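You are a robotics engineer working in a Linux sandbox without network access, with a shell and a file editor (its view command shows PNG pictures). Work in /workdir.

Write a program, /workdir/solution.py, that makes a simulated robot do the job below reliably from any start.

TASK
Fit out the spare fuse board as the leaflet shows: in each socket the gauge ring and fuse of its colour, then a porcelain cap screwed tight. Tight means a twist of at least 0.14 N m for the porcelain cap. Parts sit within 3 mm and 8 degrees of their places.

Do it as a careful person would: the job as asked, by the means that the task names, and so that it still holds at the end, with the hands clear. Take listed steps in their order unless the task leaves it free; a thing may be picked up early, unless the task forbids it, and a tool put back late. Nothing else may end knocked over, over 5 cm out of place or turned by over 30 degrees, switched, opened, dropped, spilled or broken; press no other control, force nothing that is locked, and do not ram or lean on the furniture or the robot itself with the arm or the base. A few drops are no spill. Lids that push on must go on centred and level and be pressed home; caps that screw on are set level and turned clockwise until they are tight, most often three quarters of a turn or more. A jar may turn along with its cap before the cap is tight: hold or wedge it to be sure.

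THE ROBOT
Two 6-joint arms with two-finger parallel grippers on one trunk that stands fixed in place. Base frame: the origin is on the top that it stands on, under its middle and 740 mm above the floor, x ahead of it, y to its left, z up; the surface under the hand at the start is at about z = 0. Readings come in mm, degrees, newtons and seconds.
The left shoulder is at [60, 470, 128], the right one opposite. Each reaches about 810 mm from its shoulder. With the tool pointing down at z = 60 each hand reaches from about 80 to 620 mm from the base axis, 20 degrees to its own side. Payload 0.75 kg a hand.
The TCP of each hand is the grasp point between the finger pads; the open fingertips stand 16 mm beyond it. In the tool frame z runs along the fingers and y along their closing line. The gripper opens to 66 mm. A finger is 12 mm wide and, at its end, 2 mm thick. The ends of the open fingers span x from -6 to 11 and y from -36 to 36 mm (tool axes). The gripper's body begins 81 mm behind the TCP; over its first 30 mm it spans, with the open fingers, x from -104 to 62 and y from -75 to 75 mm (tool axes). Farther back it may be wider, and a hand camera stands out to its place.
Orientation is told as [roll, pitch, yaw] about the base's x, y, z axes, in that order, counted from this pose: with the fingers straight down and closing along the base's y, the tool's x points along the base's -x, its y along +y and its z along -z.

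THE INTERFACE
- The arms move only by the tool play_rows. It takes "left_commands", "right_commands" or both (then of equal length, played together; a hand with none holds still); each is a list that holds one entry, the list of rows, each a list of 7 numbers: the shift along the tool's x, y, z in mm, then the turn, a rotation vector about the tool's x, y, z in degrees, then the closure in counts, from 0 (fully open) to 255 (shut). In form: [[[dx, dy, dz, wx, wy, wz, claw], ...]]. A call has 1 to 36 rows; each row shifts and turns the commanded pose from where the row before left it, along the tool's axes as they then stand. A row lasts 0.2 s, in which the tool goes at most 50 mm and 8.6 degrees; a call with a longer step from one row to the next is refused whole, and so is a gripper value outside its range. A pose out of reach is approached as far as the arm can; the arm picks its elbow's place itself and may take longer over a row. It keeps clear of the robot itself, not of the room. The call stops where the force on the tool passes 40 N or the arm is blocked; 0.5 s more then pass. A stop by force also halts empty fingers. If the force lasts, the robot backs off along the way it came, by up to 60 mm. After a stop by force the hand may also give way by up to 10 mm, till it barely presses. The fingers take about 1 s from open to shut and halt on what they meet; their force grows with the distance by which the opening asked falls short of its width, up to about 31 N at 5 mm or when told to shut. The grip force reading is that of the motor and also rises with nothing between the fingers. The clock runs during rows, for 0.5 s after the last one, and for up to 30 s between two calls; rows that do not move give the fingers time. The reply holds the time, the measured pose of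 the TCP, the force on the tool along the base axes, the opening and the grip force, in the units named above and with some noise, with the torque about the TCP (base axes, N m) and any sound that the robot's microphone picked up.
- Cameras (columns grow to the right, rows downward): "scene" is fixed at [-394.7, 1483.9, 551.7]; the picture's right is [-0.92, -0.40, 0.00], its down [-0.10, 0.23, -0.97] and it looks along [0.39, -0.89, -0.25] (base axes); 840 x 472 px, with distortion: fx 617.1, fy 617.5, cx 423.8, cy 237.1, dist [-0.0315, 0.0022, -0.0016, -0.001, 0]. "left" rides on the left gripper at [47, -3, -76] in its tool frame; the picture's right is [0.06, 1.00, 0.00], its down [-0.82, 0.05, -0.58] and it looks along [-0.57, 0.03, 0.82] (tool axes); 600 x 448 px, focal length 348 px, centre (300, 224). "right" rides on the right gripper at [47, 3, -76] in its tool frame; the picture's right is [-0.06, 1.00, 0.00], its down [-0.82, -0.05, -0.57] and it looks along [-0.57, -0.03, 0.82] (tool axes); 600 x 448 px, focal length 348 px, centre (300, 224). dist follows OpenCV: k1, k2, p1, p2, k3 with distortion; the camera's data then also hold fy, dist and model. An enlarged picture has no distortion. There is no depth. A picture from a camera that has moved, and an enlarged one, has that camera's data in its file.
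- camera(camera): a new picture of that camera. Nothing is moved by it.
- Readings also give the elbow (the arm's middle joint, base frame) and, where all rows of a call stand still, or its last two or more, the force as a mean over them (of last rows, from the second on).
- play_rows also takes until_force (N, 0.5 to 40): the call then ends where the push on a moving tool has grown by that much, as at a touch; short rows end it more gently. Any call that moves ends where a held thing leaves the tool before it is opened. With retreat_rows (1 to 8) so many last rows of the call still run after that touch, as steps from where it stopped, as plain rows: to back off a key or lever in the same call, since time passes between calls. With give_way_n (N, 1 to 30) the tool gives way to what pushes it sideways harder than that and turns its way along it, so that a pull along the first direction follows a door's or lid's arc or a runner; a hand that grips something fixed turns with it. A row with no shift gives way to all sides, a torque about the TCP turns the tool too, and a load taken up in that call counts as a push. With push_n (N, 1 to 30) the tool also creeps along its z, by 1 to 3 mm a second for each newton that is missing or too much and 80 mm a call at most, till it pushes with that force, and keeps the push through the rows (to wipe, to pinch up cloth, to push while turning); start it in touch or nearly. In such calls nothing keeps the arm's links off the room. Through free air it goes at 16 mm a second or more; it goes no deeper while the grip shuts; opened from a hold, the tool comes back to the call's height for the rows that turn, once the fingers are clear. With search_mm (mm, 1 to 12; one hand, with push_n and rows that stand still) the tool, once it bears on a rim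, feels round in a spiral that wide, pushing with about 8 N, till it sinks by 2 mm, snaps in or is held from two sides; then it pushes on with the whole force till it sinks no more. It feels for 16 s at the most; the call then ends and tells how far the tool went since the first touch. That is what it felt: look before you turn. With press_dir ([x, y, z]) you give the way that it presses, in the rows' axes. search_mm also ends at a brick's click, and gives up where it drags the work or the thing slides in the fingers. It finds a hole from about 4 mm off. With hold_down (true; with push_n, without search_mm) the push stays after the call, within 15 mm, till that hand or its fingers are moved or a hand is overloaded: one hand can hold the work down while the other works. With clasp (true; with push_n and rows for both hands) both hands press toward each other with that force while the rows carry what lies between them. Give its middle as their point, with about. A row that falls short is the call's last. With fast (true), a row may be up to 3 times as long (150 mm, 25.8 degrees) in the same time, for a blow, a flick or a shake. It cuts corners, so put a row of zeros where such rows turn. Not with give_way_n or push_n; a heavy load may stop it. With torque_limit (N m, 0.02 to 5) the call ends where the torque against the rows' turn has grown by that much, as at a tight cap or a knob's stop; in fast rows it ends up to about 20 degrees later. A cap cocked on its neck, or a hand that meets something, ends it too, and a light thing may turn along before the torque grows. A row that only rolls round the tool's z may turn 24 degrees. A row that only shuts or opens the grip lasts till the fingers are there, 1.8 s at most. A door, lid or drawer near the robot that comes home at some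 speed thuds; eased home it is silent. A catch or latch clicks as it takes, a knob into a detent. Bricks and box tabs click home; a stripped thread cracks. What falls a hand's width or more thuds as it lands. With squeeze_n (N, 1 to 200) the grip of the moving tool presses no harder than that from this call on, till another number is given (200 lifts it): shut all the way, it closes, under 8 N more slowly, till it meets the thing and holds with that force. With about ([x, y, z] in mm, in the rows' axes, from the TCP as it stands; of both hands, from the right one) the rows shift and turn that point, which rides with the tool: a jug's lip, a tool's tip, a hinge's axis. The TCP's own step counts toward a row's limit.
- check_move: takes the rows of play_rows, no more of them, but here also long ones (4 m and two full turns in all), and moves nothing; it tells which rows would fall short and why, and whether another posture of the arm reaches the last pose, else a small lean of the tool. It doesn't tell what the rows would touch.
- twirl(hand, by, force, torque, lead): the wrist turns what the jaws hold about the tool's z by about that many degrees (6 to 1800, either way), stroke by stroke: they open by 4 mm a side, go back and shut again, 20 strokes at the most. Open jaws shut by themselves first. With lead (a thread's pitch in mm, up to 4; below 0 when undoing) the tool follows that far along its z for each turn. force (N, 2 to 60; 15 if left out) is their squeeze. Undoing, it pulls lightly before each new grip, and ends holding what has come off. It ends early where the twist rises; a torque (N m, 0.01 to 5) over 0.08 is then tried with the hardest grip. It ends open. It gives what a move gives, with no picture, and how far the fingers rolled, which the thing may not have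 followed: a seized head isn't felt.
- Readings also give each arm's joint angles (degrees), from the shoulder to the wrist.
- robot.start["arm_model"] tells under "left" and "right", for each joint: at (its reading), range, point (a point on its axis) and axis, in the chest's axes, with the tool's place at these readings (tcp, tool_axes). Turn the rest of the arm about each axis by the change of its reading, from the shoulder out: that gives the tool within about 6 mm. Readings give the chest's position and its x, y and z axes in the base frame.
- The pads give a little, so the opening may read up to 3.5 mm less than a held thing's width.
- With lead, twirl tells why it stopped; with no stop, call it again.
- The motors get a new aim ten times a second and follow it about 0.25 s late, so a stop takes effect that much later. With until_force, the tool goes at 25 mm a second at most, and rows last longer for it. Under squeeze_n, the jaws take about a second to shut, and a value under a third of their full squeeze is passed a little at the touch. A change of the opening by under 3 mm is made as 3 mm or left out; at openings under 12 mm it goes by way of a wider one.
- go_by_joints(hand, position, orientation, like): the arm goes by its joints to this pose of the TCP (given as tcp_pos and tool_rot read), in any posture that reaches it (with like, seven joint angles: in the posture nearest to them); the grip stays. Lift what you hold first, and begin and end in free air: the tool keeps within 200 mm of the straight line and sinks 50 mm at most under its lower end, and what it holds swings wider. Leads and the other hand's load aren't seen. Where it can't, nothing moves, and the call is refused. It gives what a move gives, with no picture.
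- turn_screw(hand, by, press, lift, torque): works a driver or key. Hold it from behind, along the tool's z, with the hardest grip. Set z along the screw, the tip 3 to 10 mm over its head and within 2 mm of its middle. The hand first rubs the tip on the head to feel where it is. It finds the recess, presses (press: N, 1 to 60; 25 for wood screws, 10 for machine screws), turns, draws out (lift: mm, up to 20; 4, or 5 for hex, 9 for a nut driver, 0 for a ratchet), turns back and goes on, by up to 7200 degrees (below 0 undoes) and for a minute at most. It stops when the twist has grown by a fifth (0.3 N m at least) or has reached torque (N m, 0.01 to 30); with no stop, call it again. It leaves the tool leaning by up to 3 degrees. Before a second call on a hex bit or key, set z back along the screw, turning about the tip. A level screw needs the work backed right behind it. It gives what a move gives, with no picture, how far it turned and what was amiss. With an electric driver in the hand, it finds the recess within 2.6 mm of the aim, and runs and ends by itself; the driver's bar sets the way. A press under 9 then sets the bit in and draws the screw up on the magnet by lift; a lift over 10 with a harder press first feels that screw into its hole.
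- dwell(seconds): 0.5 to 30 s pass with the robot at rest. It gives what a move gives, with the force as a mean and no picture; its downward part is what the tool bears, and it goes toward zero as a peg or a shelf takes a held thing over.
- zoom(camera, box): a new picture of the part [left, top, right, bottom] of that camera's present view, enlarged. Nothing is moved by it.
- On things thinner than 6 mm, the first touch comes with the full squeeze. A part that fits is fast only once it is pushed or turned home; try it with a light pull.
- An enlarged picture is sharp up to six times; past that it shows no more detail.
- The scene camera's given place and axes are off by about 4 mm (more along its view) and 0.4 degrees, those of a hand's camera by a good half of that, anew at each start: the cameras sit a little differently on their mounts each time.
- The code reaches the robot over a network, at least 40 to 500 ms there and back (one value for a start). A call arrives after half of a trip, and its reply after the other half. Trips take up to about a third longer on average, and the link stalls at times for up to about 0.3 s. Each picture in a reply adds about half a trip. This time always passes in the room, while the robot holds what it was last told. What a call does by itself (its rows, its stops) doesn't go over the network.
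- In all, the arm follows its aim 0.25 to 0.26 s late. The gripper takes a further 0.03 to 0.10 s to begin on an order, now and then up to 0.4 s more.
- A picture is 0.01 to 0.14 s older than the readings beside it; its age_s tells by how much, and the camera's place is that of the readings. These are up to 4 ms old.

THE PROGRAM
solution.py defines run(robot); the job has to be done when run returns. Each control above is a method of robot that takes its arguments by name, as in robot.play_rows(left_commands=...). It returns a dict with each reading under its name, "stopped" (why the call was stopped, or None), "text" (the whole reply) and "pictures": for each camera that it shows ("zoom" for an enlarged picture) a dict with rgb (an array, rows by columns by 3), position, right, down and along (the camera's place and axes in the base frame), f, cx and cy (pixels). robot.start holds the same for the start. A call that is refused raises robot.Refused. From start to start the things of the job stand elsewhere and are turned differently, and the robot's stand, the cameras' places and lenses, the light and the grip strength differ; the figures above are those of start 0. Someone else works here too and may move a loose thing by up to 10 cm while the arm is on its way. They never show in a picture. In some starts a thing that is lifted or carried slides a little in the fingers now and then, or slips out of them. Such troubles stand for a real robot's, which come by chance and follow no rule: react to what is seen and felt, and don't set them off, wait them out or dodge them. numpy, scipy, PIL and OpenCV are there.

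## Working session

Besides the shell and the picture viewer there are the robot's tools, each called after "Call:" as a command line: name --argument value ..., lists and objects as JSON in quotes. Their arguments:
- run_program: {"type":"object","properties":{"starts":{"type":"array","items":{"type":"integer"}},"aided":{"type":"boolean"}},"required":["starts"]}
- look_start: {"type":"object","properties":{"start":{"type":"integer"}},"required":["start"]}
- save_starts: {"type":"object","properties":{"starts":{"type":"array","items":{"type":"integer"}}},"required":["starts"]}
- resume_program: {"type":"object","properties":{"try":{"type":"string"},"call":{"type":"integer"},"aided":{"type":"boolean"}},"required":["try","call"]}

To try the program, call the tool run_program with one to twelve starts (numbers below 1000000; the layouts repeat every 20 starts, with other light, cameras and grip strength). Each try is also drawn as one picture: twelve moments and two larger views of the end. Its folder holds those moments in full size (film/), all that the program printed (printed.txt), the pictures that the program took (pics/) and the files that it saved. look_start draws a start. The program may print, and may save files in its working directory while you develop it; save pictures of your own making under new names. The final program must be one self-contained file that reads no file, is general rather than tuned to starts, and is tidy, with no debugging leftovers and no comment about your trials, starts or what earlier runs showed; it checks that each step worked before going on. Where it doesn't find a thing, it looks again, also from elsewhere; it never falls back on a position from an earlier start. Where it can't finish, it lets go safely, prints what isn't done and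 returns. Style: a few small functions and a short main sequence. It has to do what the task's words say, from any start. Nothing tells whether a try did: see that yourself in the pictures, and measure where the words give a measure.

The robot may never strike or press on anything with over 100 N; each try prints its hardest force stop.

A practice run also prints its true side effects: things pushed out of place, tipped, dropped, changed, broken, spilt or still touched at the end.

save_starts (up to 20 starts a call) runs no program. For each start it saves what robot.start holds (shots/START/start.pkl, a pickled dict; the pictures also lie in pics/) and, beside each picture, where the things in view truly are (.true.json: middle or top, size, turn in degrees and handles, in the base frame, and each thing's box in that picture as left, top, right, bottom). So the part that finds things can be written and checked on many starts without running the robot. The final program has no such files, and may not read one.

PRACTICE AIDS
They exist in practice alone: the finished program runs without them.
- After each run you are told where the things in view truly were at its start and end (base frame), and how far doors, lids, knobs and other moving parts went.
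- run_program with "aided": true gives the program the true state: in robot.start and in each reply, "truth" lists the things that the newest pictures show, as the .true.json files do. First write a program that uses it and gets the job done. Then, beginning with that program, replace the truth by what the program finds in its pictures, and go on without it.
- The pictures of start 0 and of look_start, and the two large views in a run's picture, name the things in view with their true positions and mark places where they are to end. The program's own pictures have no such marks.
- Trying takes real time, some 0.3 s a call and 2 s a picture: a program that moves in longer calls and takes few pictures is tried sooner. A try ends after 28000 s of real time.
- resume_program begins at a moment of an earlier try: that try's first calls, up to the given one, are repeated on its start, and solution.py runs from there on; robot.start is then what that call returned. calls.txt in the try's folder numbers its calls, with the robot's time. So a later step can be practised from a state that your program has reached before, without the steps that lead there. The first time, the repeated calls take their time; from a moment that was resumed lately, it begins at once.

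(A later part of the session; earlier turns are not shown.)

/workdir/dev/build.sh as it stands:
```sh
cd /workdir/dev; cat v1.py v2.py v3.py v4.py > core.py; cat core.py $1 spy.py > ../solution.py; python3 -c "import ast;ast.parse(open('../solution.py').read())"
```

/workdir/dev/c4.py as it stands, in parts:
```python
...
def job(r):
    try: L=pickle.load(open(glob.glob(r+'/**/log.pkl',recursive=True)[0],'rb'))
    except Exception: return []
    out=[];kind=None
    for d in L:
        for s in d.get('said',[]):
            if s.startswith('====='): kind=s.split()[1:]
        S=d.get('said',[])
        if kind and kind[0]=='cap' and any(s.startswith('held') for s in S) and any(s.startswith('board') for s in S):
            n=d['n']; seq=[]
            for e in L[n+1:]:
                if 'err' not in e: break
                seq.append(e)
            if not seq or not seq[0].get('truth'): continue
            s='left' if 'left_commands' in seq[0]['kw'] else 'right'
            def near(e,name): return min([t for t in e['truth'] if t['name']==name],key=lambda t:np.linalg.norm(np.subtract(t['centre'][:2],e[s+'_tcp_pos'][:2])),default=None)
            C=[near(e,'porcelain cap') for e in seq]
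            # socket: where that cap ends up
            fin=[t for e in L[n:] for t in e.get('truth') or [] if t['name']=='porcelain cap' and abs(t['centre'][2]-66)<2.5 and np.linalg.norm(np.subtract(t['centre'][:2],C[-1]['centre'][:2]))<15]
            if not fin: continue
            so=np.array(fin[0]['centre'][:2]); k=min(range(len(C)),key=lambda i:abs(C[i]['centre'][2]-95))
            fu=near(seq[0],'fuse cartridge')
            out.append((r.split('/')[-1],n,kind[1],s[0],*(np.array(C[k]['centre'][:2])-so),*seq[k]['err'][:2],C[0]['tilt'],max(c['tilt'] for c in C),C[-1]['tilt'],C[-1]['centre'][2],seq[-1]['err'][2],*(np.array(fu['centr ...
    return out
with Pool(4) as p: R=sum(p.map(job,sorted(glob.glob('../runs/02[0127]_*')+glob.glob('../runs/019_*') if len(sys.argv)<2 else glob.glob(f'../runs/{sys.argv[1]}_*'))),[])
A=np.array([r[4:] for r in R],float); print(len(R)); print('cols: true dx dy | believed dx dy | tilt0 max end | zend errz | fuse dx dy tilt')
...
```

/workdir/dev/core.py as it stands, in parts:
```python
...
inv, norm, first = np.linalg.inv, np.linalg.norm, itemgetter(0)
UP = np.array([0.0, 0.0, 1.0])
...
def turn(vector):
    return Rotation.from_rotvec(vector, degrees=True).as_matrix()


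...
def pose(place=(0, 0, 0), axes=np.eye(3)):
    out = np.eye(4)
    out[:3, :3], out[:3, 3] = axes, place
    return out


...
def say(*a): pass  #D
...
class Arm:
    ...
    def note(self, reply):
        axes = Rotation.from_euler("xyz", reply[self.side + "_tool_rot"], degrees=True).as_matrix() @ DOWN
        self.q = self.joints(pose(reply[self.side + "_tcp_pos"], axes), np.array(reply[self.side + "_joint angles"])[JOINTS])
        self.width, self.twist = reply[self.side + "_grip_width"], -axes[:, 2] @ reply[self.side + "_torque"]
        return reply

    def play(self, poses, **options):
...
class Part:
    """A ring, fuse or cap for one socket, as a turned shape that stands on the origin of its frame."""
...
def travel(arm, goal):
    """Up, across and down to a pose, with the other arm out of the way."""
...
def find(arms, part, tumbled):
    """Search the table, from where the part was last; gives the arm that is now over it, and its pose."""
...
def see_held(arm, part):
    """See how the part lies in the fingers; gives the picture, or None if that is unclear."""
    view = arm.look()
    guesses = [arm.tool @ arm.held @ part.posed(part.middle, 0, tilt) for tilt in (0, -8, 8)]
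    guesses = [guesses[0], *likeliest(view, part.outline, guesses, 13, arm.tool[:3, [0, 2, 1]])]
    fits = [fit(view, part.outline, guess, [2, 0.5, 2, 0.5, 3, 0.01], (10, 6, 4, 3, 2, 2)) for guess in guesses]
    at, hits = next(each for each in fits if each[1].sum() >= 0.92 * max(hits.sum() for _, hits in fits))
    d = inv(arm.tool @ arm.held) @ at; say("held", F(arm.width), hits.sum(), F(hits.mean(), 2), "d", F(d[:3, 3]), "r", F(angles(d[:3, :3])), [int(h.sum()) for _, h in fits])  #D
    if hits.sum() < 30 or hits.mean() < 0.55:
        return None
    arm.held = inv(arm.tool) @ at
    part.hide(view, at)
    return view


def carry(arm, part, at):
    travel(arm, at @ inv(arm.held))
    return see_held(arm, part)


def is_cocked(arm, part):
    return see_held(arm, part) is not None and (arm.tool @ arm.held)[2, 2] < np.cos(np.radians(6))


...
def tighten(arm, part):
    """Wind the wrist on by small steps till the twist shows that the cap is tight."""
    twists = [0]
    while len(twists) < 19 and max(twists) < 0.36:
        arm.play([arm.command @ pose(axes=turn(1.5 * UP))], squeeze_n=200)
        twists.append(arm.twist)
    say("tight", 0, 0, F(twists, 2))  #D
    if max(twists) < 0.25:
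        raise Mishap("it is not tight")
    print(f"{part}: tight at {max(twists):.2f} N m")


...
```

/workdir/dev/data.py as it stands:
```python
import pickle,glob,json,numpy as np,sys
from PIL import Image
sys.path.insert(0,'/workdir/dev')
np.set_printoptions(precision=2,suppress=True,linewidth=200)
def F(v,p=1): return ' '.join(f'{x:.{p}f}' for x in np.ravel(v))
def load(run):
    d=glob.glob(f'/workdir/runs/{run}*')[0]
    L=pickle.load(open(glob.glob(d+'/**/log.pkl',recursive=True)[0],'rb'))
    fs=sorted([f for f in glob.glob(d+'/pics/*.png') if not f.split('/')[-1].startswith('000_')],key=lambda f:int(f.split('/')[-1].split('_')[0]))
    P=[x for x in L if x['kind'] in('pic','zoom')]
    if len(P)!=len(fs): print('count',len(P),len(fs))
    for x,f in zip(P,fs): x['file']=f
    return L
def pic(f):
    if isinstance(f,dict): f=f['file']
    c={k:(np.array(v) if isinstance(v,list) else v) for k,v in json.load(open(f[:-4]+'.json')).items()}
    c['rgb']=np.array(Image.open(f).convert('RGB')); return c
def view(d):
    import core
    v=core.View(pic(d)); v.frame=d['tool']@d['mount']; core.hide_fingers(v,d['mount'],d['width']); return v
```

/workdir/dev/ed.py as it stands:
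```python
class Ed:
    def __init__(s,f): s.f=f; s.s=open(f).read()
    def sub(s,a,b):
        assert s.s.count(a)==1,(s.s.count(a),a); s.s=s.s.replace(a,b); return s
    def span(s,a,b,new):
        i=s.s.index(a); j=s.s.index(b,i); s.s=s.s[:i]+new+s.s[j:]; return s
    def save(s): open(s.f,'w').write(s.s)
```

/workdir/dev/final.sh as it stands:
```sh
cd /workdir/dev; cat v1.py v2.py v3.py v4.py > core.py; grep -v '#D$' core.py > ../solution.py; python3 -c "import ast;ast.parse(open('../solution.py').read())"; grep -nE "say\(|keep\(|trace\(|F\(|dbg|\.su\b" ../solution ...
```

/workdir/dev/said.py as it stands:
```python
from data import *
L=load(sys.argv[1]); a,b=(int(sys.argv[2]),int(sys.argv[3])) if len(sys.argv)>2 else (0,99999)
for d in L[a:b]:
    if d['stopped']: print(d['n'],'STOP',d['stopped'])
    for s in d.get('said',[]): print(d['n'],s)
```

```bash
cd /workdir/dev; cat > c8.py <<'E'
from data import *
for r in sorted(glob.glob(f'../runs/{sys.argv[1]}_*')):
    L=load(r.split('/')[-1]); print(r)
    for d in L:
        S=d.get('said',[])
        if any(s.startswith('cocked') for s in S):
            n=d['n']-1
            while 'err' not in L[n]: n-=1
            e=L[n]; s='left' if 'left_commands' in e['kw'] else 'right'; T=[]; m=n
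            while 'err' in L[m]:
                T.append(min([t for t in L[m]['truth'] if t['name']=='porcelain cap'],key=lambda t:np.linalg.norm(np.subtract(t['centre'][:2],e[s+'_tcp_pos'][:2])))['tilt']); m-=1
            print(d['n'],s[0],'true max/end',max(T),T[0],'err',F(e['err']),'|',S[-2].split('[')[0],S[-1])
E
python3 c8.py 028; for s in 36107 32021; do python3 said.py 028_start$s | grep -B2 -E "MISHAP" | grep -v test| cut -c1-150 | tail -3; done; for d in ../runs/028*; do python3 said.py $(basename $d) | awk '/=====/{k=$3} /descend/&&k=="cap"&&$6>5{print}'; done
```

```text
../runs/028_start32021
500 l true max/end 9 0 err 0.5 -1.0 1.2 | held 32.5 91 0.86 d 0.3 -0.1 0.4 r 0.7 -6.5 0.0  cocked False 1.3
698 l true max/end 2 0 err 0.4 -1.0 1.5 | held 33.0 88 0.78 d -0.7 -0.1 0.0 r 0.3 1.7 0.0  cocked False 0.9
773 r true max/end 9 0 err 2.3 0.2 1.0 | held 33.3 87 0.84 d 0.6 -0.1 0.5 r -0.3 0.1 0.0  cocked False 0.8
840 r true max/end 7 6 err 1.0 0.9 2.9 | held 33.3 98 0.89 d -2.8 -0.0 0.8 r -0.2 7.4 0.0  cocked True 7.1
870 r true max/end 14 0 err 4.0 0.2 1.1 | held 32.5 55 0.48 d -3.8 0.2 1.8 r -0.3 9.7 0.0  cocked False 14.3
997 r true max/end 1 0 err 0.3 -0.5 1.1 | held 32.5 94 0.87 d -0.7 -0.0 0.2 r -0.1 1.0 -0.0  cocked False 0.9
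../runs/028_start35085
505 l true max/end 9 0 err 1.7 -0.7 0.6 | held 32.3 91 0.88 d -1.6 0.1 0.8 r 0.7 -7.6 0.0  cocked False 0.7
703 l true max/end 3 0 err -0.2 -0.2 1.7 | held 33.0 101 0.88 d -0.4 -0.1 -0.5 r 0.0 1.8 0.0  cocked False 0.4
779 r true max/end 11 0 err 2.5 0.0 0.8 | held 32.3 85 0.80 d 0.2 -0.1 0.4 r -0.3 0.8 0.0  cocked False 0.6
850 r true max/end 1 0 err -2.3 -1.0 0.6 | held 33.2 95 0.89 d -1.0 -0.1 0.8 r -0.1 1.1 -0.0  cocked False 0.7
933 r true max/end 2 0 err -0.4 -0.5 2.1 | held 32.4 96 0.89 d 0.4 0.1 -1.0 r 0.2 -1.5 -0.0  cocked False 0.6
../runs/028_start36107
375 l true max/end 12 11 err 2.4 -1.1 2.5 | held 33.3 62 0.56 d -2.9 -0.0 1.2 r -0.0 6.7 0.0  cocked True 6.8
398 l true max/end 6 0 err 0.9 -0.4 2.0 | held 33.0 102 0.89 d -1.0 -0.0 -1.2 r 0.5 -4.5 0.0  cocked False 0.7
584 l true max/end 1 0 err -0.4 -0.1 1.3 | held 33.0 99 0.96 d -0.0 0.1 0.1 r 0.2 0.0 -0.0  cocked False 0.6
665 r true max/end 2 0 err 0.0 0.4 1.6 | held 33.3 93 0.85 d -0.9 -0.1 0.0 r -0.3 2.1 0.0  cocked False 0.9
748 r true max/end 9 7 err 0.2 0.4 2.2 | held 33.1 98 0.81 d 0.0 0.2 0.3 r 0.4 -2.1 0.0  cocked True 6.9
780 r true max/end 2 0 err 1.5 2.1 1.3 | held 32.6 95 0.77 d -1.1 0.1 -0.4 r 0.2 2.3 0.0  cocked False 0.2
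939 l true max/end 1 0 err 0.2 -0.7 2.3 | held 33.3 91 0.88 d -0.4 0.1 -0.9 r 0.5 0.8 -0.0  cocked False 0.6
../runs/028_start37132
422 l true max/end 1 0 err -1.2 0.1 1.1 | held 32.8 95 0.96 d -0.5 0.0 0.1 r 0.0 -0.4 -0.0  cocked False 0.4
597 l true max/end 1 0 err 0.7 0.2 1.2 | held 33.2 94 0.91 d 0.0 0.1 -0.2 r 0.0 -0.2 0.0  cocked False 0.4
663 r true max/end 7 0 err 2.2 -0.1 1.2 | held 33.2 95 0.88 d 0.2 0.0 0.2 r -0.3 0.4 0.0  cocked False 0.4
737 r true max/end 17 14 err 3.3 1.1 0.2 | held 33.2 55 0.45 d 1.4 0.2 -2.8 r -0.0 10.0 0.0  cocked False 1.6
844 r true max/end 0 0 err -0.1 0.2 1.3 | held 32.4 95 0.89 d -0.4 -0.0 0.0 r -0.3 0.6 0.0  cocked False 0.5
811 STOP stopped in row 14 (right hand): the torque grew by the amount asked; the commanded pose is now the measured one
818 tight 0 0 0.00 -0.08 0.16 0.30 0.28 0.30 0.30 0.46
819 MISHAP cap for the blue socket the arm stopped short
871 stroke 107 -4.5 -1.5 -0.4
876 moving 1.5
877 MISHAP cap for the blue socket it is not where it was
472 descend 14 2.5 -2.0 21.2 9.7
974 descend 9 0.5 1.0 23.5 12.2
479 descend 10 3.2 -1.7 20.8 9.9
914 descend 9 1.1 0.7 23.5 13.9
642 descend 9 1.7 0.8 23.3 10.5
726 descend 11 2.9 4.3 21.5 13.0
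918 descend 12 -0.1 -3.1 22.9 9.8
823 descend 10 0.4 1.3 23.6 12.0
```

```bash
cd /workdir/dev; python3 -c "
from data import *
L=load('028_start36107'); t=L[819]['text']; i=t.find('out of reach'); print(t[max(0,i-80):i+160])"
cat > e4.py <<'E'
from ed import Ed
e=Ed('v4.py')
e.sub('for tilt in (0, -8, 8)]','for tilt in (0, -8, 8, -16, 16)]')
e.sub('''def carry(arm, part, at):
    travel(arm, at @ inv(arm.held))
    return see_held(arm, part)


def is_cocked(arm, part):
    return see_held(arm, part) is not None and (arm.tool @ arm.held)[2, 2] < np.cos(np.radians(6))
''','''def slant(arm, axis):
    """The angle between the held part and an axis."""
    return np.degrees(np.arccos(np.clip((arm.tool @ arm.held)[:3, 2] @ axis, -1, 1)))


def carry(arm, part, at):
    """Bring the held part to a pose, once more where it has turned in the fingers; gives the picture of it, or None."""
    for _ in range(2):
        travel(arm, at @ inv(arm.held))
        view = see_held(arm, part)
        if slant(arm, at[:3, 2]) < 4:
            break
    return view


def is_cocked(arm, part):
    return see_held(arm, part) is None or slant(arm, UP) > 5
''')
e.sub('''    say("tight", 0, 0, F(twists, 2))  #D
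''','''    say("tight", 0, 0, F(twists, 2))  #D
    arm.play([arm.command @ pose(axes=turn(-2 * UP))])
''')
e.save()
E
python3 e4.py; sh build.sh; cat > c9.py <<'E'
from data import *
import core
from core import *
from multiprocessing import Pool
def job(r):
    L=load(r.split('/')[-1]); out=[]; kind=None; n=0
    for d in L:
        for s in d.get('said',[]):
            if s.startswith('====='): kind=s.split()[1:]
            if s.startswith('held'):
                k='cap' if d['width']>28 else 'ring' if d['width']>22.5 else 'fuse'
                class A: tool=d['tool']; held=d['held']; width=d['width']; look=staticmethod(lambda: view(d))
                said=[]; core.say=lambda *a: said.append(' '.join(map(str,a)))
                see_held(A,Part(k,int(kind[1]))); n+=1
                a,b=[np.array([float(x) for x in t.split('[')[0].split()[5:] if x!='r']) for t in (s,said[0])]
                if np.abs(a-b).max()>.5: out.append(f"{r[-8:]} {d['n']} {k} {s.split('[')[0]} -> {said[0]}")
    return n,out
with Pool(4) as p: R=p.map(job,sorted(glob.glob('../runs/02[78]_*')))
print(sum(r[0] for r in R)); print('\n'.join(sum([r[1] for r in R],[])))
E
python3 c9.py
```

```text
2.0, 0.0, 34.0, -0.4, 92.7, 7.7]
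right_elbow: [223.1, -251.0, 266.0]
right hand out of reach, approached as far as the arm can: row 1 (row 1: the arm is stretched; short by 0.0 mm and 3.0 degrees)
right joints allow a turn about the tool's 
385
art32021 842 cap held 33.0 82 0.71 d -2.6 -0.4 0.5 r 0.6 -11.9 0.0  -> held 33.0 81 0.70 d -2.0 -0.6 0.4 r 0.3 -12.5 0.0 [18, 34, 81, 82, 29, 35]
art32021 870 cap held 32.5 55 0.48 d -3.8 0.2 1.8 r -0.3 9.7 0.0  -> held 32.5 100 0.83 d -5.3 0.2 1.6 r -1.1 15.0 0.2 [41, 100, 21, 37, 55, 24]
art36107 375 cap held 33.3 62 0.56 d -2.9 -0.0 1.2 r -0.0 6.7 0.0  -> held 33.3 76 0.65 d -8.8 -0.0 5.0 r 0.1 15.5 -0.0 [56, 76, 62, 42, 19, 38]
art37132 737 cap held 33.2 55 0.45 d 1.4 0.2 -2.8 r -0.0 10.0 0.0  -> held 33.2 104 0.89 d -6.0 -0.1 3.8 r -0.4 14.8 0.1 [36, 104, 55, 35, 38, 35]
```

```bash
cd /workdir/dev; sh final.sh; cp ../solution.py final_029.py; cp v?.py old/; python3 -m pyflakes ../solution.py 2>&1 | head
```

```text
977 ../solution.py
0
python3.13: No module named pyflakes
```

Call:
run_program --starts '[41010,42031,43052,44073,45094,46115,47136,48157,49178,50199]'

```text
start 41010: the program ran to its end; ended at 1285 s after 745 calls; force stops 0; side effects: none; picture: runs/029_start41010/film.png
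truly, at the start (base frame, mm): spare fuse board middle [389.0, 45.0, 27.0], turned -94.0 degrees; gauge ring middle [285.0, 298.0, 12.0], turned -90.0 degrees; fuse cartridge middle [440.0, 358.0, 32.0], turned -90.0 degrees; gauge ring middle [355.0, 423.0, 12.0], turned -90.0 degrees; fuse cartridge middle [440.0, 270.0, 32.0], turned -90.0 degrees; gauge ring middle [320.0, 358.0, 12.0], turned -90.0 degrees; fuse cartridge middle [440.0, 446.0, 32.0], turned -90.0 degrees; gauge ring middle [285.0, 418.0, 12.0], turned -90.0 degrees; fuse cartridge middle [440.0, 314.0, 32.0], turned -90.0 degrees; gauge ring middle [355.0, 293.0, 12.0], turned -90.0 degrees; fuse cartridge middle [440.0, 402.0, 32.0], turned -90.0 degrees; porcelain cap middle [307.0, -342.0, 24.0], turned -171.0 degrees; porcelain cap middle [143.0, -297.0, 19.0], turned -102.0 degrees; porcelain cap middle [360.0, -282.0, 24.0], turned -90.0 degrees; porcelain cap middle [425.0, -222.0, 24.0], turned -90.0 degrees; porcelain cap middle [425.0, -342.0, 24.0], turned -90.0 degrees
truly, at the end (base frame, mm): spare fuse board middle [389.0, 45.0, 27.0], turned -94.0 degrees; fuse cartridge middle [414.0, 169.0, 53.0], turned -85.0 degrees; fuse cartridge middle [403.0, 44.0, 53.0], turned -91.0 degrees; fuse cartridge middle [399.0, -19.0, 53.0], turned -147.0 degrees; porcelain cap middle [413.0, 169.0, 63.0], turned -105.0 degrees; porcelain cap middle [403.0, 44.0, 63.0], turned -75.0 degrees; porcelain cap middle [408.0, 106.0, 63.0], turned -29.0 degrees; porcelain cap middle [398.0, -19.0, 63.0], turned -141.0 degrees; porcelain cap middle [393.0, -82.0, 63.0], turned -179.0 degrees; fuse tray middle [375.0, 361.0, 11.0], turned -90.0 degrees; porcelain cap tray middle [385.0, -282.0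, 7.0], turned -90.0 degrees; yellow t-shirt middle [442.0, 649.0, 32.0], its own corners (two of the hem, then the upper outer ends) [[521.0, 653.0, 1.0], [449.0, 645.0, 1.0], [393.0, 747.0, 1.0], [497.0, 572.0, 1.0]], the middle of its top edge [358.0, 671.0, 5.0], 20% lying open
cap for the green socket: tight at 0.39 N m
cap for the red socket: tight at 0.48 N m
cap for the yellow socket: tight at 0.54 N m
cap for the blue socket: tight at 0.42 N m
cap for the grey socket: tight at 0.57 N m
All rings, fuses and caps are fitted.

start 42031: the program ran to its end; ended at 1525 s after 851 calls; force stops 0; side effects: none; picture: runs/029_start42031/film.png
truly, at the start (base frame, mm): spare fuse board middle [379.0, -62.0, 27.0], turned -90.0 degrees; gauge ring middle [311.0, 235.0, 12.0], turned -90.0 degrees; fuse cartridge middle [465.0, 297.0, 32.0], turned -90.0 degrees; gauge ring middle [380.0, 361.0, 12.0], turned -90.0 degrees; fuse cartridge middle [466.0, 209.0, 32.0], turned -90.0 degrees; gauge ring middle [345.0, 296.0, 12.0], turned -90.0 degrees; fuse cartridge middle [465.0, 385.0, 32.0], turned -90.0 degrees; gauge ring middle [310.0, 355.0, 12.0], turned -90.0 degrees; fuse cartridge middle [466.0, 253.0, 32.0], turned -90.0 degrees; gauge ring middle [381.0, 231.0, 12.0], turned -90.0 degrees; fuse cartridge middle [465.0, 341.0, 32.0], turned -90.0 degrees; porcelain cap middle [286.0, -415.0, 24.0], turned 38.0 degrees; porcelain cap middle [360.0, -382.0, 24.0], turned -90.0 degrees; porcelain cap middle [425.0, -322.0, 24.0], turned -90.0 degrees; porcelain cap middle [425.0, -442.0, 24.0], turned -90.0 degrees; porcelain cap tray middle [385.0, -382.0, 7.0], turned -90.0 degrees
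truly, at the end (base frame, mm): spare fuse board middle [379.0, -62.0, 27.0], turned -90.0 degrees; fuse cartridge middle [392.0, 64.0, 53.0], turned -89.0 degrees; fuse cartridge middle [392.0, 2.0, 53.0], turned -145.0 degrees; gauge ring middle [393.0, -62.0, 35.0], turned 118.0 degrees; fuse cartridge middle [393.0, -61.0, 53.0], turned -148.0 degrees; gauge ring middle [394.0, -124.0, 35.0], turned 107.0 degrees; fuse cartridge middle [394.0, -125.0, 53.0], turned 88.0 degrees; porcelain cap middle [393.0, -61.0, 63.0], turned -127.0 degrees; porcelain cap middle [392.0, 2.0, 63.0], turned 38.0 degrees; porcelain cap middle [392.0, 65.0, 63.0], turned -14.0 degrees; porcelain cap middle [394.0, -187.0, 63.0], turned 179.0 degrees; porcelain cap middle [393.0, -124.0, 63.0], turned 179.0 degrees; porcelain cap tray middle [385.0, -382.0, 7.0], turned -90.0 degrees; fuse tray middle [403.0, 299.0, 11.0], turned -90.0 degrees; yellow t-shirt middle [442.0, 549.0, 32.0], its own corners (two of the hem, then the upper outer ends) [[521.0, 553.0, 1.0], [449.0, 545.0, 1.0], [393.0, 647.0, 1.0], [497.0, 472.0, 1.0]], the middle of its top edge [358.0, 571.0, 5.0], 20% lying open
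cap for the green socket: tight at 0.54 N m
cap for the red socket: tight at 0.36 N m
cap for the yellow socket: tight at 0.44 N m
cap for the blue socket: tight at 0.50 N m
cap for the grey socket: tight at 0.48 N m
All rings, fuses and caps are fitted.

start 43052: the program ran to its end; ended at 1408 s after 840 calls; force stops 0; side effects: none; picture: runs/029_start43052/film.png
truly, at the start (base frame, mm): spare fuse board middle [339.0, -9.0, 27.0], turned -88.0 degrees; gauge ring middle [235.0, 248.0, 12.0], turned -90.0 degrees; fuse cartridge middle [390.0, 308.0, 32.0], turned -90.0 degrees; gauge ring middle [305.0, 373.0, 12.0], turned -90.0 degrees; fuse cartridge middle [390.0, 220.0, 32.0], turned -90.0 degrees; gauge ring middle [270.0, 308.0, 12.0], turned -90.0 degrees; fuse cartridge middle [390.0, 396.0, 32.0], turned -90.0 degrees; gauge ring middle [235.0, 368.0, 12.0], turned -90.0 degrees; fuse cartridge middle [390.0, 264.0, 32.0], turned -90.0 degrees; gauge ring middle [305.0, 243.0, 12.0], turned -90.0 degrees; fuse cartridge middle [390.0, 352.0, 32.0], turned -90.0 degrees; porcelain cap middle [234.0, -336.0, 24.0], turned -83.0 degrees; porcelain cap middle [193.0, -424.0, 24.0], turned 23.0 degrees; porcelain cap middle [292.0, -358.0, 24.0], turned -93.0 degrees; porcelain cap middle [360.0, -301.0, 24.0], turned -93.0 degrees; porcelain cap middle [355.0, -421.0, 24.0], turned -93.0 degrees
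truly, at the end (base frame, mm): spare fuse board middle [339.0, -10.0, 27.0], turned -88.0 degrees; fuse cartridge middle [347.0, 117.0, 53.0], turned -59.0 degrees; fuse cartridge middle [350.0, 54.0, 53.0], turned -89.0 degrees; gauge ring middle [353.0, -10.0, 35.0], turned -110.0 degrees; fuse cartridge middle [353.0, -9.0, 53.0], turned -150.0 degrees; gauge ring middle [356.0, -72.0, 35.0], turned 119.0 degrees; fuse cartridge middle [355.0, -72.0, 53.0], turned -154.0 degrees; porcelain cap middle [355.0, -72.0, 63.0], turned 140.0 degrees; porcelain cap middle [353.0, -9.0, 63.0], turned -61.0 degrees; porcelain cap middle [348.0, 117.0, 63.0], turned -15.0 degrees; porcelain cap middle [350.0, 54.0, 63.0], turned 2.0 degrees; porcelain cap middle [357.0, -135.0, 63.0], turned 177.0 degrees; porcelain cap tray middle [317.0, -360.0, 7.0], turned -93.0 degrees; fuse tray middle [331.0, 310.0, 11.0], turned -90.0 degrees; yellow t-shirt middle [392.0, 599.0, 32.0], its own corners (two of the hem, then the upper outer ends) [[471.0, 603.0, 1.0], [399.0, 595.0, 1.0], [343.0, 697.0, 1.0], [447.0, 522.0, 1.0]], the middle of its top edge [308.0, 621.0, 5.0], 20% lying open
cap for the green socket: tight at 0.52 N m
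cap for the red socket: tight at 0.40 N m
cap for the yellow socket: tight at 0.49 N m
cap for the blue socket: tight at 0.58 N m
cap for the grey socket: tight at 0.45 N m
All rings, fuses and caps are fitted.

start 44073: the program ran to its end; ended at 1544 s after 838 calls; force stops 0; side effects: none; picture: runs/029_start44073/film.png
truly, at the start (base frame, mm): spare fuse board middle [325.0, -12.0, 27.0], turned -90.0 degrees; gauge ring middle [263.0, 267.0, 12.0], turned -87.0 degrees; fuse cartridge middle [414.0, 335.0, 32.0], turned -87.0 degrees; gauge ring middle [326.0, 395.0, 12.0], turned -87.0 degrees; fuse cartridge middle [419.0, 247.0, 32.0], turned -87.0 degrees; gauge ring middle [294.0, 328.0, 12.0], turned -87.0 degrees; fuse cartridge middle [410.0, 423.0, 32.0], turned -87.0 degrees; gauge ring middle [256.0, 387.0, 12.0], turned -87.0 degrees; fuse cartridge middle [417.0, 291.0, 32.0], turned -87.0 degrees; gauge ring middle [333.0, 265.0, 12.0], turned -87.0 degrees; fuse cartridge middle [412.0, 379.0, 32.0], turned -87.0 degrees; porcelain cap middle [210.0, -374.0, 24.0], turned 173.0 degrees; porcelain cap middle [70.0, -242.0, 19.0], turned -158.0 degrees; porcelain cap middle [310.0, -332.0, 24.0], turned -90.0 degrees; porcelain cap middle [375.0, -272.0, 24.0], turned -90.0 degrees; porcelain cap middle [375.0, -392.0, 24.0], turned -90.0 degrees
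truly, at the end (base frame, mm): spare fuse board middle [325.0, -12.0, 27.0], turned -90.0 degrees; fuse cartridge middle [338.0, 114.0, 53.0], turned -87.0 degrees; fuse cartridge middle [338.0, 51.0, 53.0], turned -86.0 degrees; gauge ring middle [338.0, -12.0, 35.0], turned -54.0 degrees; fuse cartridge middle [339.0, -12.0, 53.0], turned -149.0 degrees; gauge ring middle [339.0, -76.0, 35.0], turned 101.0 degrees; fuse cartridge middle [339.0, -75.0, 53.0], turned -147.0 degrees; porcelain cap middle [339.0, -75.0, 63.0], turned 47.0 degrees; porcelain cap middle [339.0, -12.0, 63.0], turned 20.0 degrees; porcelain cap middle [338.0, 114.0, 63.0], turned -18.0 degrees; porcelain cap middle [339.0, -138.0, 63.0], turned -177.0 degrees; porcelain cap middle [338.0, 51.0, 63.0], turned 11.0 degrees; porcelain cap tray middle [335.0, -332.0, 7.0], turned -90.0 degrees; fuse tray middle [350.0, 336.0, 11.0], turned -87.0 degrees; yellow t-shirt middle [392.0, 599.0, 32.0], its own corners (two of the hem, then the upper outer ends) [[471.0, 603.0, 1.0], [399.0, 595.0, 1.0], [343.0, 697.0, 1.0], [446.0, 522.0, 1.0]], the middle of its top edge [308.0, 621.0, 5.0], 20% lying open
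ring for the green socket: it is not where it was
cap for the green socket: tight at 0.51 N m
cap for the red socket: tight at 0.39 N m
cap for the yellow socket: tight at 0.40 N m
cap for the blue socket: tight at 0.38 N m
cap for the grey socket: tight at 0.38 N m
All rings, fuses and caps are fitted.

start 45094: the program ran to its end; ended at 1270 s after 777 calls; force stops 0; side effects: none; picture: runs/029_start45094/film.png
truly, at the start (base frame, mm): spare fuse board middle [325.0, 38.0, 27.0], turned -90.0 degrees; gauge ring middle [232.0, 319.0, 12.0], turned -90.0 degrees; fuse cartridge middle [387.0, 379.0, 32.0], turned -90.0 degrees; gauge ring middle [303.0, 444.0, 12.0], turned -90.0 degrees; fuse cartridge middle [387.0, 291.0, 32.0], turned -90.0 degrees; gauge ring middle [267.0, 379.0, 12.0], turned -90.0 degrees; fuse cartridge middle [388.0, 467.0, 32.0], turned -90.0 degrees; gauge ring middle [233.0, 439.0, 12.0], turned -90.0 degrees; fuse cartridge middle [387.0, 335.0, 32.0], turned -90.0 degrees; gauge ring middle [302.0, 314.0, 12.0], turned -90.0 degrees; fuse cartridge middle [387.0, 423.0, 32.0], turned -90.0 degrees; porcelain cap middle [120.0, -225.0, 19.0], turned 63.0 degrees; porcelain cap middle [310.0, -282.0, 24.0], turned -90.0 degrees; porcelain cap middle [375.0, -222.0, 24.0], turned -90.0 degrees; porcelain cap middle [375.0, -342.0, 24.0], turned -90.0 degrees; fuse tray middle [332.0, 379.0, 11.0], turned -90.0 degrees
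truly, at the end (base frame, mm): spare fuse board middle [324.0, 38.0, 27.0], turned -90.0 degrees; fuse cartridge middle [338.0, 101.0, 53.0], turned -90.0 degrees; fuse cartridge middle [338.0, 38.0, 53.0], turned -103.0 degrees; fuse cartridge middle [337.0, -25.0, 53.0], turned -152.0 degrees; porcelain cap middle [337.0, -25.0, 63.0], turned 11.0 degrees; porcelain cap middle [338.0, 38.0, 63.0], turned 83.0 degrees; porcelain cap middle [338.0, 101.0, 63.0], turned -29.0 degrees; porcelain cap middle [337.0, -88.0, 63.0], turned 179.0 degrees; porcelain cap middle [339.0, 164.0, 63.0], turned 11.0 degrees; fuse tray middle [326.0, 380.0, 11.0], turned -90.0 degrees; porcelain cap tray middle [335.0, -282.0, 7.0], turned -90.0 degrees; yellow t-shirt middle [392.0, 649.0, 32.0], its own corners (two of the hem, then the upper outer ends) [[471.0, 653.0, 1.0], [399.0, 645.0, 1.0], [343.0, 747.0, 1.0], [447.0, 572.0, 1.0]], the middle of its top edge [308.0, 671.0, 5.0], 20% lying open
cap for the green socket: tight at 0.56 N m
cap for the red socket: tight at 0.47 N m
cap for the yellow socket: tight at 0.48 N m
cap for the blue socket: tight at 0.45 N m
cap for the grey socket: tight at 0.45 N m
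All rings, fuses and caps are fitted.

start 46115: the program ran to its end; ended at 1628 s after 842 calls; force stops 0; side effects: none; picture: runs/029_start46115/film.png
truly, at the start (base frame, mm): spare fuse board middle [347.0, 1.0, 27.0], turned -88.0 degrees; gauge ring middle [235.0, 248.0, 12.0], turned -90.0 degrees; fuse cartridge middle [390.0, 308.0, 32.0], turned -90.0 degrees; gauge ring middle [305.0, 373.0, 12.0], turned -90.0 degrees; fuse cartridge middle [390.0, 220.0, 32.0], turned -90.0 degrees; gauge ring middle [270.0, 308.0, 12.0], turned -90.0 degrees; fuse cartridge middle [390.0, 396.0, 32.0], turned -90.0 degrees; gauge ring middle [235.0, 368.0, 12.0], turned -90.0 degrees; fuse cartridge middle [390.0, 264.0, 32.0], turned -90.0 degrees; gauge ring middle [305.0, 243.0, 12.0], turned -90.0 degrees; fuse cartridge middle [390.0, 352.0, 32.0], turned -90.0 degrees; porcelain cap middle [75.0, -303.0, 19.0], turned 148.0 degrees; porcelain cap middle [233.0, -343.0, 24.0], turned -179.0 degrees; porcelain cap middle [375.0, -272.0, 24.0], turned -90.0 degrees; porcelain cap middle [375.0, -392.0, 24.0], turned -90.0 degrees; fuse tray middle [335.0, 308.0, 11.0], turned -90.0 degrees
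truly, at the end (base frame, mm): spare fuse board middle [346.0, 2.0, 27.0], turned -87.0 degrees; fuse cartridge middle [357.0, 66.0, 53.0], turned -88.0 degrees; fuse cartridge middle [360.0, 3.0, 53.0], turned -144.0 degrees; fuse cartridge middle [363.0, -60.0, 53.0], turned -157.0 degrees; porcelain cap middle [360.0, 3.0, 63.0], turned 82.0 degrees; porcelain cap middle [363.0, -60.0, 63.0], turned 55.0 degrees; porcelain cap middle [354.0, 129.0, 63.0], turned -25.0 degrees; porcelain cap middle [366.0, -123.0, 63.0], turned -178.0 degrees; porcelain cap middle [357.0, 66.0, 63.0], turned 4.0 degrees; porcelain cap tray middle [335.0, -332.0, 7.0], turned -90.0 degrees; fuse tray middle [326.0, 313.0, 11.0], turned -90.0 degrees; yellow t-shirt middle [392.0, 599.0, 32.0], its own corners (two of the hem, then the upper outer ends) [[471.0, 603.0, 1.0], [399.0, 595.0, 1.0], [343.0, 697.0, 1.0], [446.0, 522.0, 1.0]], the middle of its top edge [308.0, 621.0, 5.0], 20% lying open
cap for the green socket: tight at 0.53 N m
cap for the red socket: tight at 0.48 N m
cap for the yellow socket: tight at 0.46 N m
cap for the blue socket: tight at 0.51 N m
cap for the grey socket: tight at 0.51 N m
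All rings, fuses and caps are fitted.

start 47136: the program ran to its end; ended at 1548 s after 822 calls; force stops 0; side effects: none; picture: runs/029_start47136/film.png
truly, at the start (base frame, mm): spare fuse board middle [353.0, 57.0, 27.0], turned -90.0 degrees; gauge ring middle [258.0, 340.0, 12.0], turned -93.0 degrees; fuse cartridge middle [416.0, 393.0, 32.0], turned -93.0 degrees; gauge ring middle [334.0, 462.0, 12.0], turned -93.0 degrees; fuse cartridge middle [412.0, 305.0, 32.0], turned -93.0 degrees; gauge ring middle [296.0, 398.0, 12.0], turned -93.0 degrees; fuse cartridge middle [420.0, 481.0, 32.0], turned -93.0 degrees; gauge ring middle [264.0, 460.0, 12.0], turned -93.0 degrees; fuse cartridge middle [414.0, 349.0, 32.0], turned -93.0 degrees; gauge ring middle [328.0, 332.0, 12.0], turned -93.0 degrees; fuse cartridge middle [418.0, 437.0, 32.0], turned -93.0 degrees; porcelain cap middle [240.0, -378.0, 24.0], turned -68.0 degrees; porcelain cap middle [87.0, -296.0, 19.0], turned 159.0 degrees; porcelain cap middle [310.0, -282.0, 24.0], turned -90.0 degrees; porcelain cap middle [375.0, -222.0, 24.0], turned -90.0 degrees; porcelain cap middle [375.0, -342.0, 24.0], turned -90.0 degrees
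truly, at the end (base frame, mm): spare fuse board middle [352.0, 58.0, 27.0], turned -90.0 degrees; fuse cartridge middle [367.0, 121.0, 53.0], turned -101.0 degrees; fuse cartridge middle [366.0, 58.0, 53.0], turned -128.0 degrees; fuse cartridge middle [366.0, -5.0, 53.0], turned -142.0 degrees; porcelain cap middle [366.0, -68.0, 63.0], turned 175.0 degrees; porcelain cap middle [366.0, 58.0, 63.0], turned 164.0 degrees; porcelain cap middle [367.0, 121.0, 63.0], turned -38.0 degrees; porcelain cap middle [366.0, -5.0, 63.0], turned -146.0 degrees; porcelain cap middle [367.0, 184.0, 63.0], turned 4.0 degrees; porcelain cap tray middle [335.0, -282.0, 7.0], turned -90.0 degrees; fuse tray middle [356.0, 396.0, 11.0], turned -92.0 degrees; yellow t-shirt middle [392.0, 649.0, 32.0], its own corners (two of the hem, then the upper outer ends) [[471.0, 653.0, 1.0], [399.0, 645.0, 1.0], [343.0, 747.0, 1.0], [446.0, 572.0, 1.0]], the middle of its top edge [308.0, 671.0, 5.0], 20% lying open
ring for the green socket: it is not where it was
cap for the green socket: tight at 0.43 N m
cap for the red socket: tight at 0.42 N m
cap for the yellow socket: tight at 0.49 N m
cap for the blue socket: tight at 0.37 N m
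cap for the grey socket: tight at 0.52 N m
All rings, fuses and caps are fitted.

start 48157: the program ran to its end; ended at 1552 s after 970 calls; force stops 0; side effects: none; picture: runs/029_start48157/film.png
truly, at the start (base frame, mm): spare fuse board middle [408.0, -45.0, 27.0], turned -87.0 degrees; gauge ring middle [285.0, 198.0, 12.0], turned -90.0 degrees; fuse cartridge middle [440.0, 258.0, 32.0], turned -90.0 degrees; gauge ring middle [355.0, 323.0, 12.0], turned -90.0 degrees; fuse cartridge middle [440.0, 170.0, 32.0], turned -90.0 degrees; gauge ring middle [320.0, 258.0, 12.0], turned -90.0 degrees; fuse cartridge middle [440.0, 346.0, 32.0], turned -90.0 degrees; gauge ring middle [285.0, 318.0, 12.0], turned -90.0 degrees; fuse cartridge middle [440.0, 214.0, 32.0], turned -90.0 degrees; gauge ring middle [355.0, 193.0, 12.0], turned -90.0 degrees; fuse cartridge middle [440.0, 302.0, 32.0], turned -90.0 degrees; porcelain cap middle [304.0, -433.0, 24.0], turned 86.0 degrees; porcelain cap middle [111.0, -260.0, 19.0], turned 27.0 degrees; porcelain cap middle [360.0, -382.0, 24.0], turned -90.0 degrees; porcelain cap middle [425.0, -322.0, 24.0], turned -90.0 degrees; porcelain cap middle [425.0, -442.0, 24.0], turned -90.0 degrees
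truly, at the end (base frame, mm): spare fuse board middle [404.0, -43.0, 27.0], turned -86.0 degrees; fuse cartridge middle [410.0, 83.0, 53.0], turned -90.0 degrees; fuse cartridge middle [414.0, 21.0, 53.0], turned -146.0 degrees; gauge ring middle [418.0, -42.0, 35.0], turned -172.0 degrees; fuse cartridge middle [418.0, -43.0, 53.0], turned -145.0 degrees; gauge ring middle [422.0, -105.0, 35.0], turned 123.0 degrees; fuse cartridge middle [422.0, -105.0, 53.0], turned 87.0 degrees; porcelain cap middle [414.0, 20.0, 63.0], turned 96.0 degrees; porcelain cap middle [418.0, -42.0, 63.0], turned 21.0 degrees; porcelain cap middle [410.0, 83.0, 63.0], turned -12.0 degrees; porcelain cap middle [426.0, -168.0, 63.0], turned 179.0 degrees; porcelain cap middle [422.0, -105.0, 63.0], turned 180.0 degrees; porcelain cap tray middle [385.0, -382.0, 7.0], turned -90.0 degrees; fuse tray middle [379.0, 262.0, 11.0], turned -90.0 degrees; yellow t-shirt middle [442.0, 549.0, 32.0], its own corners (two of the hem, then the upper outer ends) [[521.0, 553.0, 1.0], [449.0, 545.0, 1.0], [393.0, 647.0, 1.0], [497.0, 472.0, 1.0]], the middle of its top edge [358.0, 571.0, 5.0], 20% lying open
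ring for the yellow socket: it is not where it was
cap for the green socket: tight at 0.44 N m
cap for the red socket: tight at 0.58 N m
cap for the yellow socket: tight at 0.46 N m
cap for the blue socket: tight at 0.37 N m
cap for the grey socket: it slipped out of the fingers
cap for the grey socket: tight at 0.50 N m
All rings, fuses and caps are fitted.

start 49178: the program ran to its end; ended at 1400 s after 877 calls; force stops 0; side effects: none; picture: runs/029_start49178/film.png
truly, at the start (base frame, mm): spare fuse board middle [411.0, 45.0, 27.0], turned -92.0 degrees; gauge ring middle [278.0, 349.0, 12.0], turned -95.0 degrees; fuse cartridge middle [438.0, 396.0, 32.0], turned -95.0 degrees; gauge ring middle [358.0, 468.0, 12.0], turned -95.0 degrees; fuse cartridge middle [430.0, 308.0, 32.0], turned -95.0 degrees; gauge ring middle [318.0, 406.0, 12.0], turned -95.0 degrees; fuse cartridge middle [445.0, 484.0, 32.0], turned -95.0 degrees; gauge ring middle [288.0, 468.0, 12.0], turned -95.0 degrees; fuse cartridge middle [434.0, 352.0, 32.0], turned -95.0 degrees; gauge ring middle [348.0, 338.0, 12.0], turned -95.0 degrees; fuse cartridge middle [441.0, 440.0, 32.0], turned -95.0 degrees; porcelain cap middle [266.0, -266.0, 24.0], turned 105.0 degrees; porcelain cap middle [175.0, -400.0, 19.0], turned 75.0 degrees; porcelain cap middle [360.0, -282.0, 24.0], turned -90.0 degrees; porcelain cap middle [425.0, -222.0, 24.0], turned -90.0 degrees; porcelain cap middle [425.0, -342.0, 24.0], turned -90.0 degrees
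truly, at the end (base frame, mm): spare fuse board middle [407.0, 46.0, 27.0], turned -92.0 degrees; fuse cartridge middle [427.0, 170.0, 53.0], turned -95.0 degrees; fuse cartridge middle [421.0, 45.0, 53.0], turned -145.0 degrees; fuse cartridge middle [418.0, -18.0, 53.0], turned -157.0 degrees; porcelain cap middle [416.0, -81.0, 63.0], turned -30.0 degrees; porcelain cap middle [421.0, 45.0, 63.0], turned 70.0 degrees; porcelain cap middle [424.0, 108.0, 63.0], turned -36.0 degrees; porcelain cap middle [418.0, -18.0, 63.0], turned -145.0 degrees; porcelain cap middle [427.0, 171.0, 63.0], turned 58.0 degrees; porcelain cap tray middle [385.0, -282.0, 7.0], turned -90.0 degrees; fuse tray middle [378.0, 401.0, 11.0], turned -95.0 degrees; yellow t-shirt middle [442.0, 649.0, 32.0], its own corners (two of the hem, then the upper outer ends) [[521.0, 653.0, 1.0], [449.0, 645.0, 1.0], [393.0, 747.0, 1.0], [497.0, 572.0, 1.0]], the middle of its top edge [358.0, 671.0, 5.0], 20% lying open
cap for the green socket: tight at 0.44 N m
cap for the red socket: tight at 0.44 N m
cap for the yellow socket: tight at 0.49 N m
cap for the blue socket: tight at 0.37 N m
cap for the blue socket: the board is not where it was
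cap for the blue socket: tight at 0.48 N m
cap for the grey socket: tight at 0.38 N m
All rings, fuses and caps are fitted.

start 50199: the program ran to its end; ended at 1465 s after 810 calls; force stops 0; side effects: none; picture: runs/029_start50199/film.png
truly, at the start (base frame, mm): spare fuse board middle [402.0, 57.0, 27.0], turned -90.0 degrees; gauge ring middle [285.0, 298.0, 12.0], turned -90.0 degrees; fuse cartridge middle [440.0, 358.0, 32.0], turned -90.0 degrees; gauge ring middle [355.0, 423.0, 12.0], turned -90.0 degrees; fuse cartridge middle [440.0, 270.0, 32.0], turned -90.0 degrees; gauge ring middle [320.0, 358.0, 12.0], turned -90.0 degrees; fuse cartridge middle [440.0, 446.0, 32.0], turned -90.0 degrees; gauge ring middle [285.0, 418.0, 12.0], turned -90.0 degrees; fuse cartridge middle [440.0, 314.0, 32.0], turned -90.0 degrees; gauge ring middle [355.0, 293.0, 12.0], turned -90.0 degrees; fuse cartridge middle [440.0, 402.0, 32.0], turned -90.0 degrees; porcelain cap middle [274.0, -357.0, 24.0], turned -97.0 degrees; porcelain cap middle [360.0, -282.0, 24.0], turned -90.0 degrees; porcelain cap middle [425.0, -222.0, 24.0], turned -90.0 degrees; porcelain cap middle [425.0, -342.0, 24.0], turned -90.0 degrees; porcelain cap tray middle [385.0, -282.0, 7.0], turned -90.0 degrees
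truly, at the end (base frame, mm): spare fuse board middle [400.0, 57.0, 27.0], turned -91.0 degrees; fuse cartridge middle [415.0, 182.0, 53.0], turned -90.0 degrees; fuse cartridge middle [415.0, 120.0, 53.0], turned -90.0 degrees; fuse cartridge middle [414.0, 57.0, 53.0], turned -92.0 degrees; fuse cartridge middle [412.0, -6.0, 53.0], turned -146.0 degrees; porcelain cap middle [416.0, 182.0, 63.0], turned -33.0 degrees; porcelain cap middle [414.0, 56.0, 63.0], turned 106.0 degrees; porcelain cap middle [415.0, 119.0, 63.0], turned -30.0 degrees; porcelain cap middle [413.0, -7.0, 63.0], turned -143.0 degrees; porcelain cap middle [412.0, -70.0, 63.0], turned -179.0 degrees; fuse tray middle [380.0, 360.0, 11.0], turned -90.0 degrees; porcelain cap tray middle [385.0, -282.0, 7.0], turned -90.0 degrees; yellow t-shirt middle [442.0, 649.0, 32.0], its own corners (two of the hem, then the upper outer ends) [[521.0, 653.0, 1.0], [449.0, 645.0, 1.0], [393.0, 747.0, 1.0], [497.0, 572.0, 1.0]], the middle of its top edge [358.0, 671.0, 5.0], 20% lying open
ring for the grey socket: it is not where it was
cap for the green socket: tight at 0.44 N m
cap for the red socket: tight at 0.43 N m
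cap for the yellow socket: tight at 0.51 N m
cap for the blue socket: tight at 0.41 N m
cap for the grey socket: tight at 0.40 N m
All rings, fuses and caps are fitted.
```

```bash
cd /workdir/dev; sed -n '30,34p' ../runs/029_start41010/calls.txt | cut -c1-200; cat ../runs/029_start41010/pics/004_right.json | tr -d ' \n' | cut -c1-400
```

```text
30 61.3 s play_rows
31 61.4 s camera
32 62.7 s play_rows
33 63.6 s play_rows
34 64.4 s play_rows
{"position":[293.0,-90.0,298.8],"right":[0.057,0.9983,0.0045],"down":[0.8605,-0.0514,0.507],"along":[0.5064,-0.025,-0.8619],"f":347.8,"cx":300.0,"cy":224.0,"age_s":0.045}
```

```bash
cd /workdir/dev; cat > chk.py <<'E'
# chk.py RUN start:x,y,yaw ... : crops of the last picture taken over each socket in the ring, fuse and cap phase
from data import *
import cv2
rows=[]
for a in sys.argv[2:]:
    s,r=a.split(':'); x,y,yaw=map(float,r.split(',')); c,sn=np.cos(np.radians(yaw+90)),np.sin(np.radians(yaw+90))
    S=[np.array([x+13.5*c-(2-i)*63.2*sn,y+13.5*sn+(2-i)*63.2*c]) for i in range(5)]
    fs=sorted([f for f in glob.glob(f'../runs/{sys.argv[1]}_start{s}/pics/*.json') if 'scene' not in f and 'true' not in f],key=lambda f:int(f.split('/')[-1].split('_')[0]))
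    got={}
    for f in fs:
        j=json.load(open(f)); p=np.array(j['position'])
        if abs(j['right'][0])>.17: continue
        for i in range(5):
            for k,(dx,z) in enumerate(((50,172),(50,195),(33,200))):
                d=p-[*(S[i]+[dx-100,0]),z]
                if np.abs(d).max()<24:
                    im=np.array(Image.open(f[:-5]+'.png').convert('RGB'))
                    n=int(f.split('/')[-1].split('_')[0]); got.setdefault(i,{})[n]=(im,p[2])
    row=[]
    for k in range(3):
        for i in range(5):
            ns=sorted(got[i]); groups=[[ns[0]]]
            for n in ns[1:]:
                if n-groups[-1][-1]>95: groups.append([n])
                else: groups[-1].append(n)
            g=groups[[0,min(1,len(groups)-1),-1][k]]; im=got[i][g[-1]][0][10:200,205:395]
            row.append(cv2.resize(im,(100,100),interpolation=cv2.INTER_AREA))
    row=np.hstack(row); cv2.putText(row,s,(2,12),0,.45,(255,0,255),2); rows.append(row)
Image.fromarray(np.vstack(rows)).save('m.png')
E
python3 chk.py 029 41010:389,45,-94 42031:379,-62,-90 43052:339,-10,-88 44073:325,-12,-90 45094:324,38,-90 46115:346,2,-87 47136:352,58,-90 48157:406,-44,-86 49178:409,46,-92 50199:401,57,-91
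```

```text
(no output)
```

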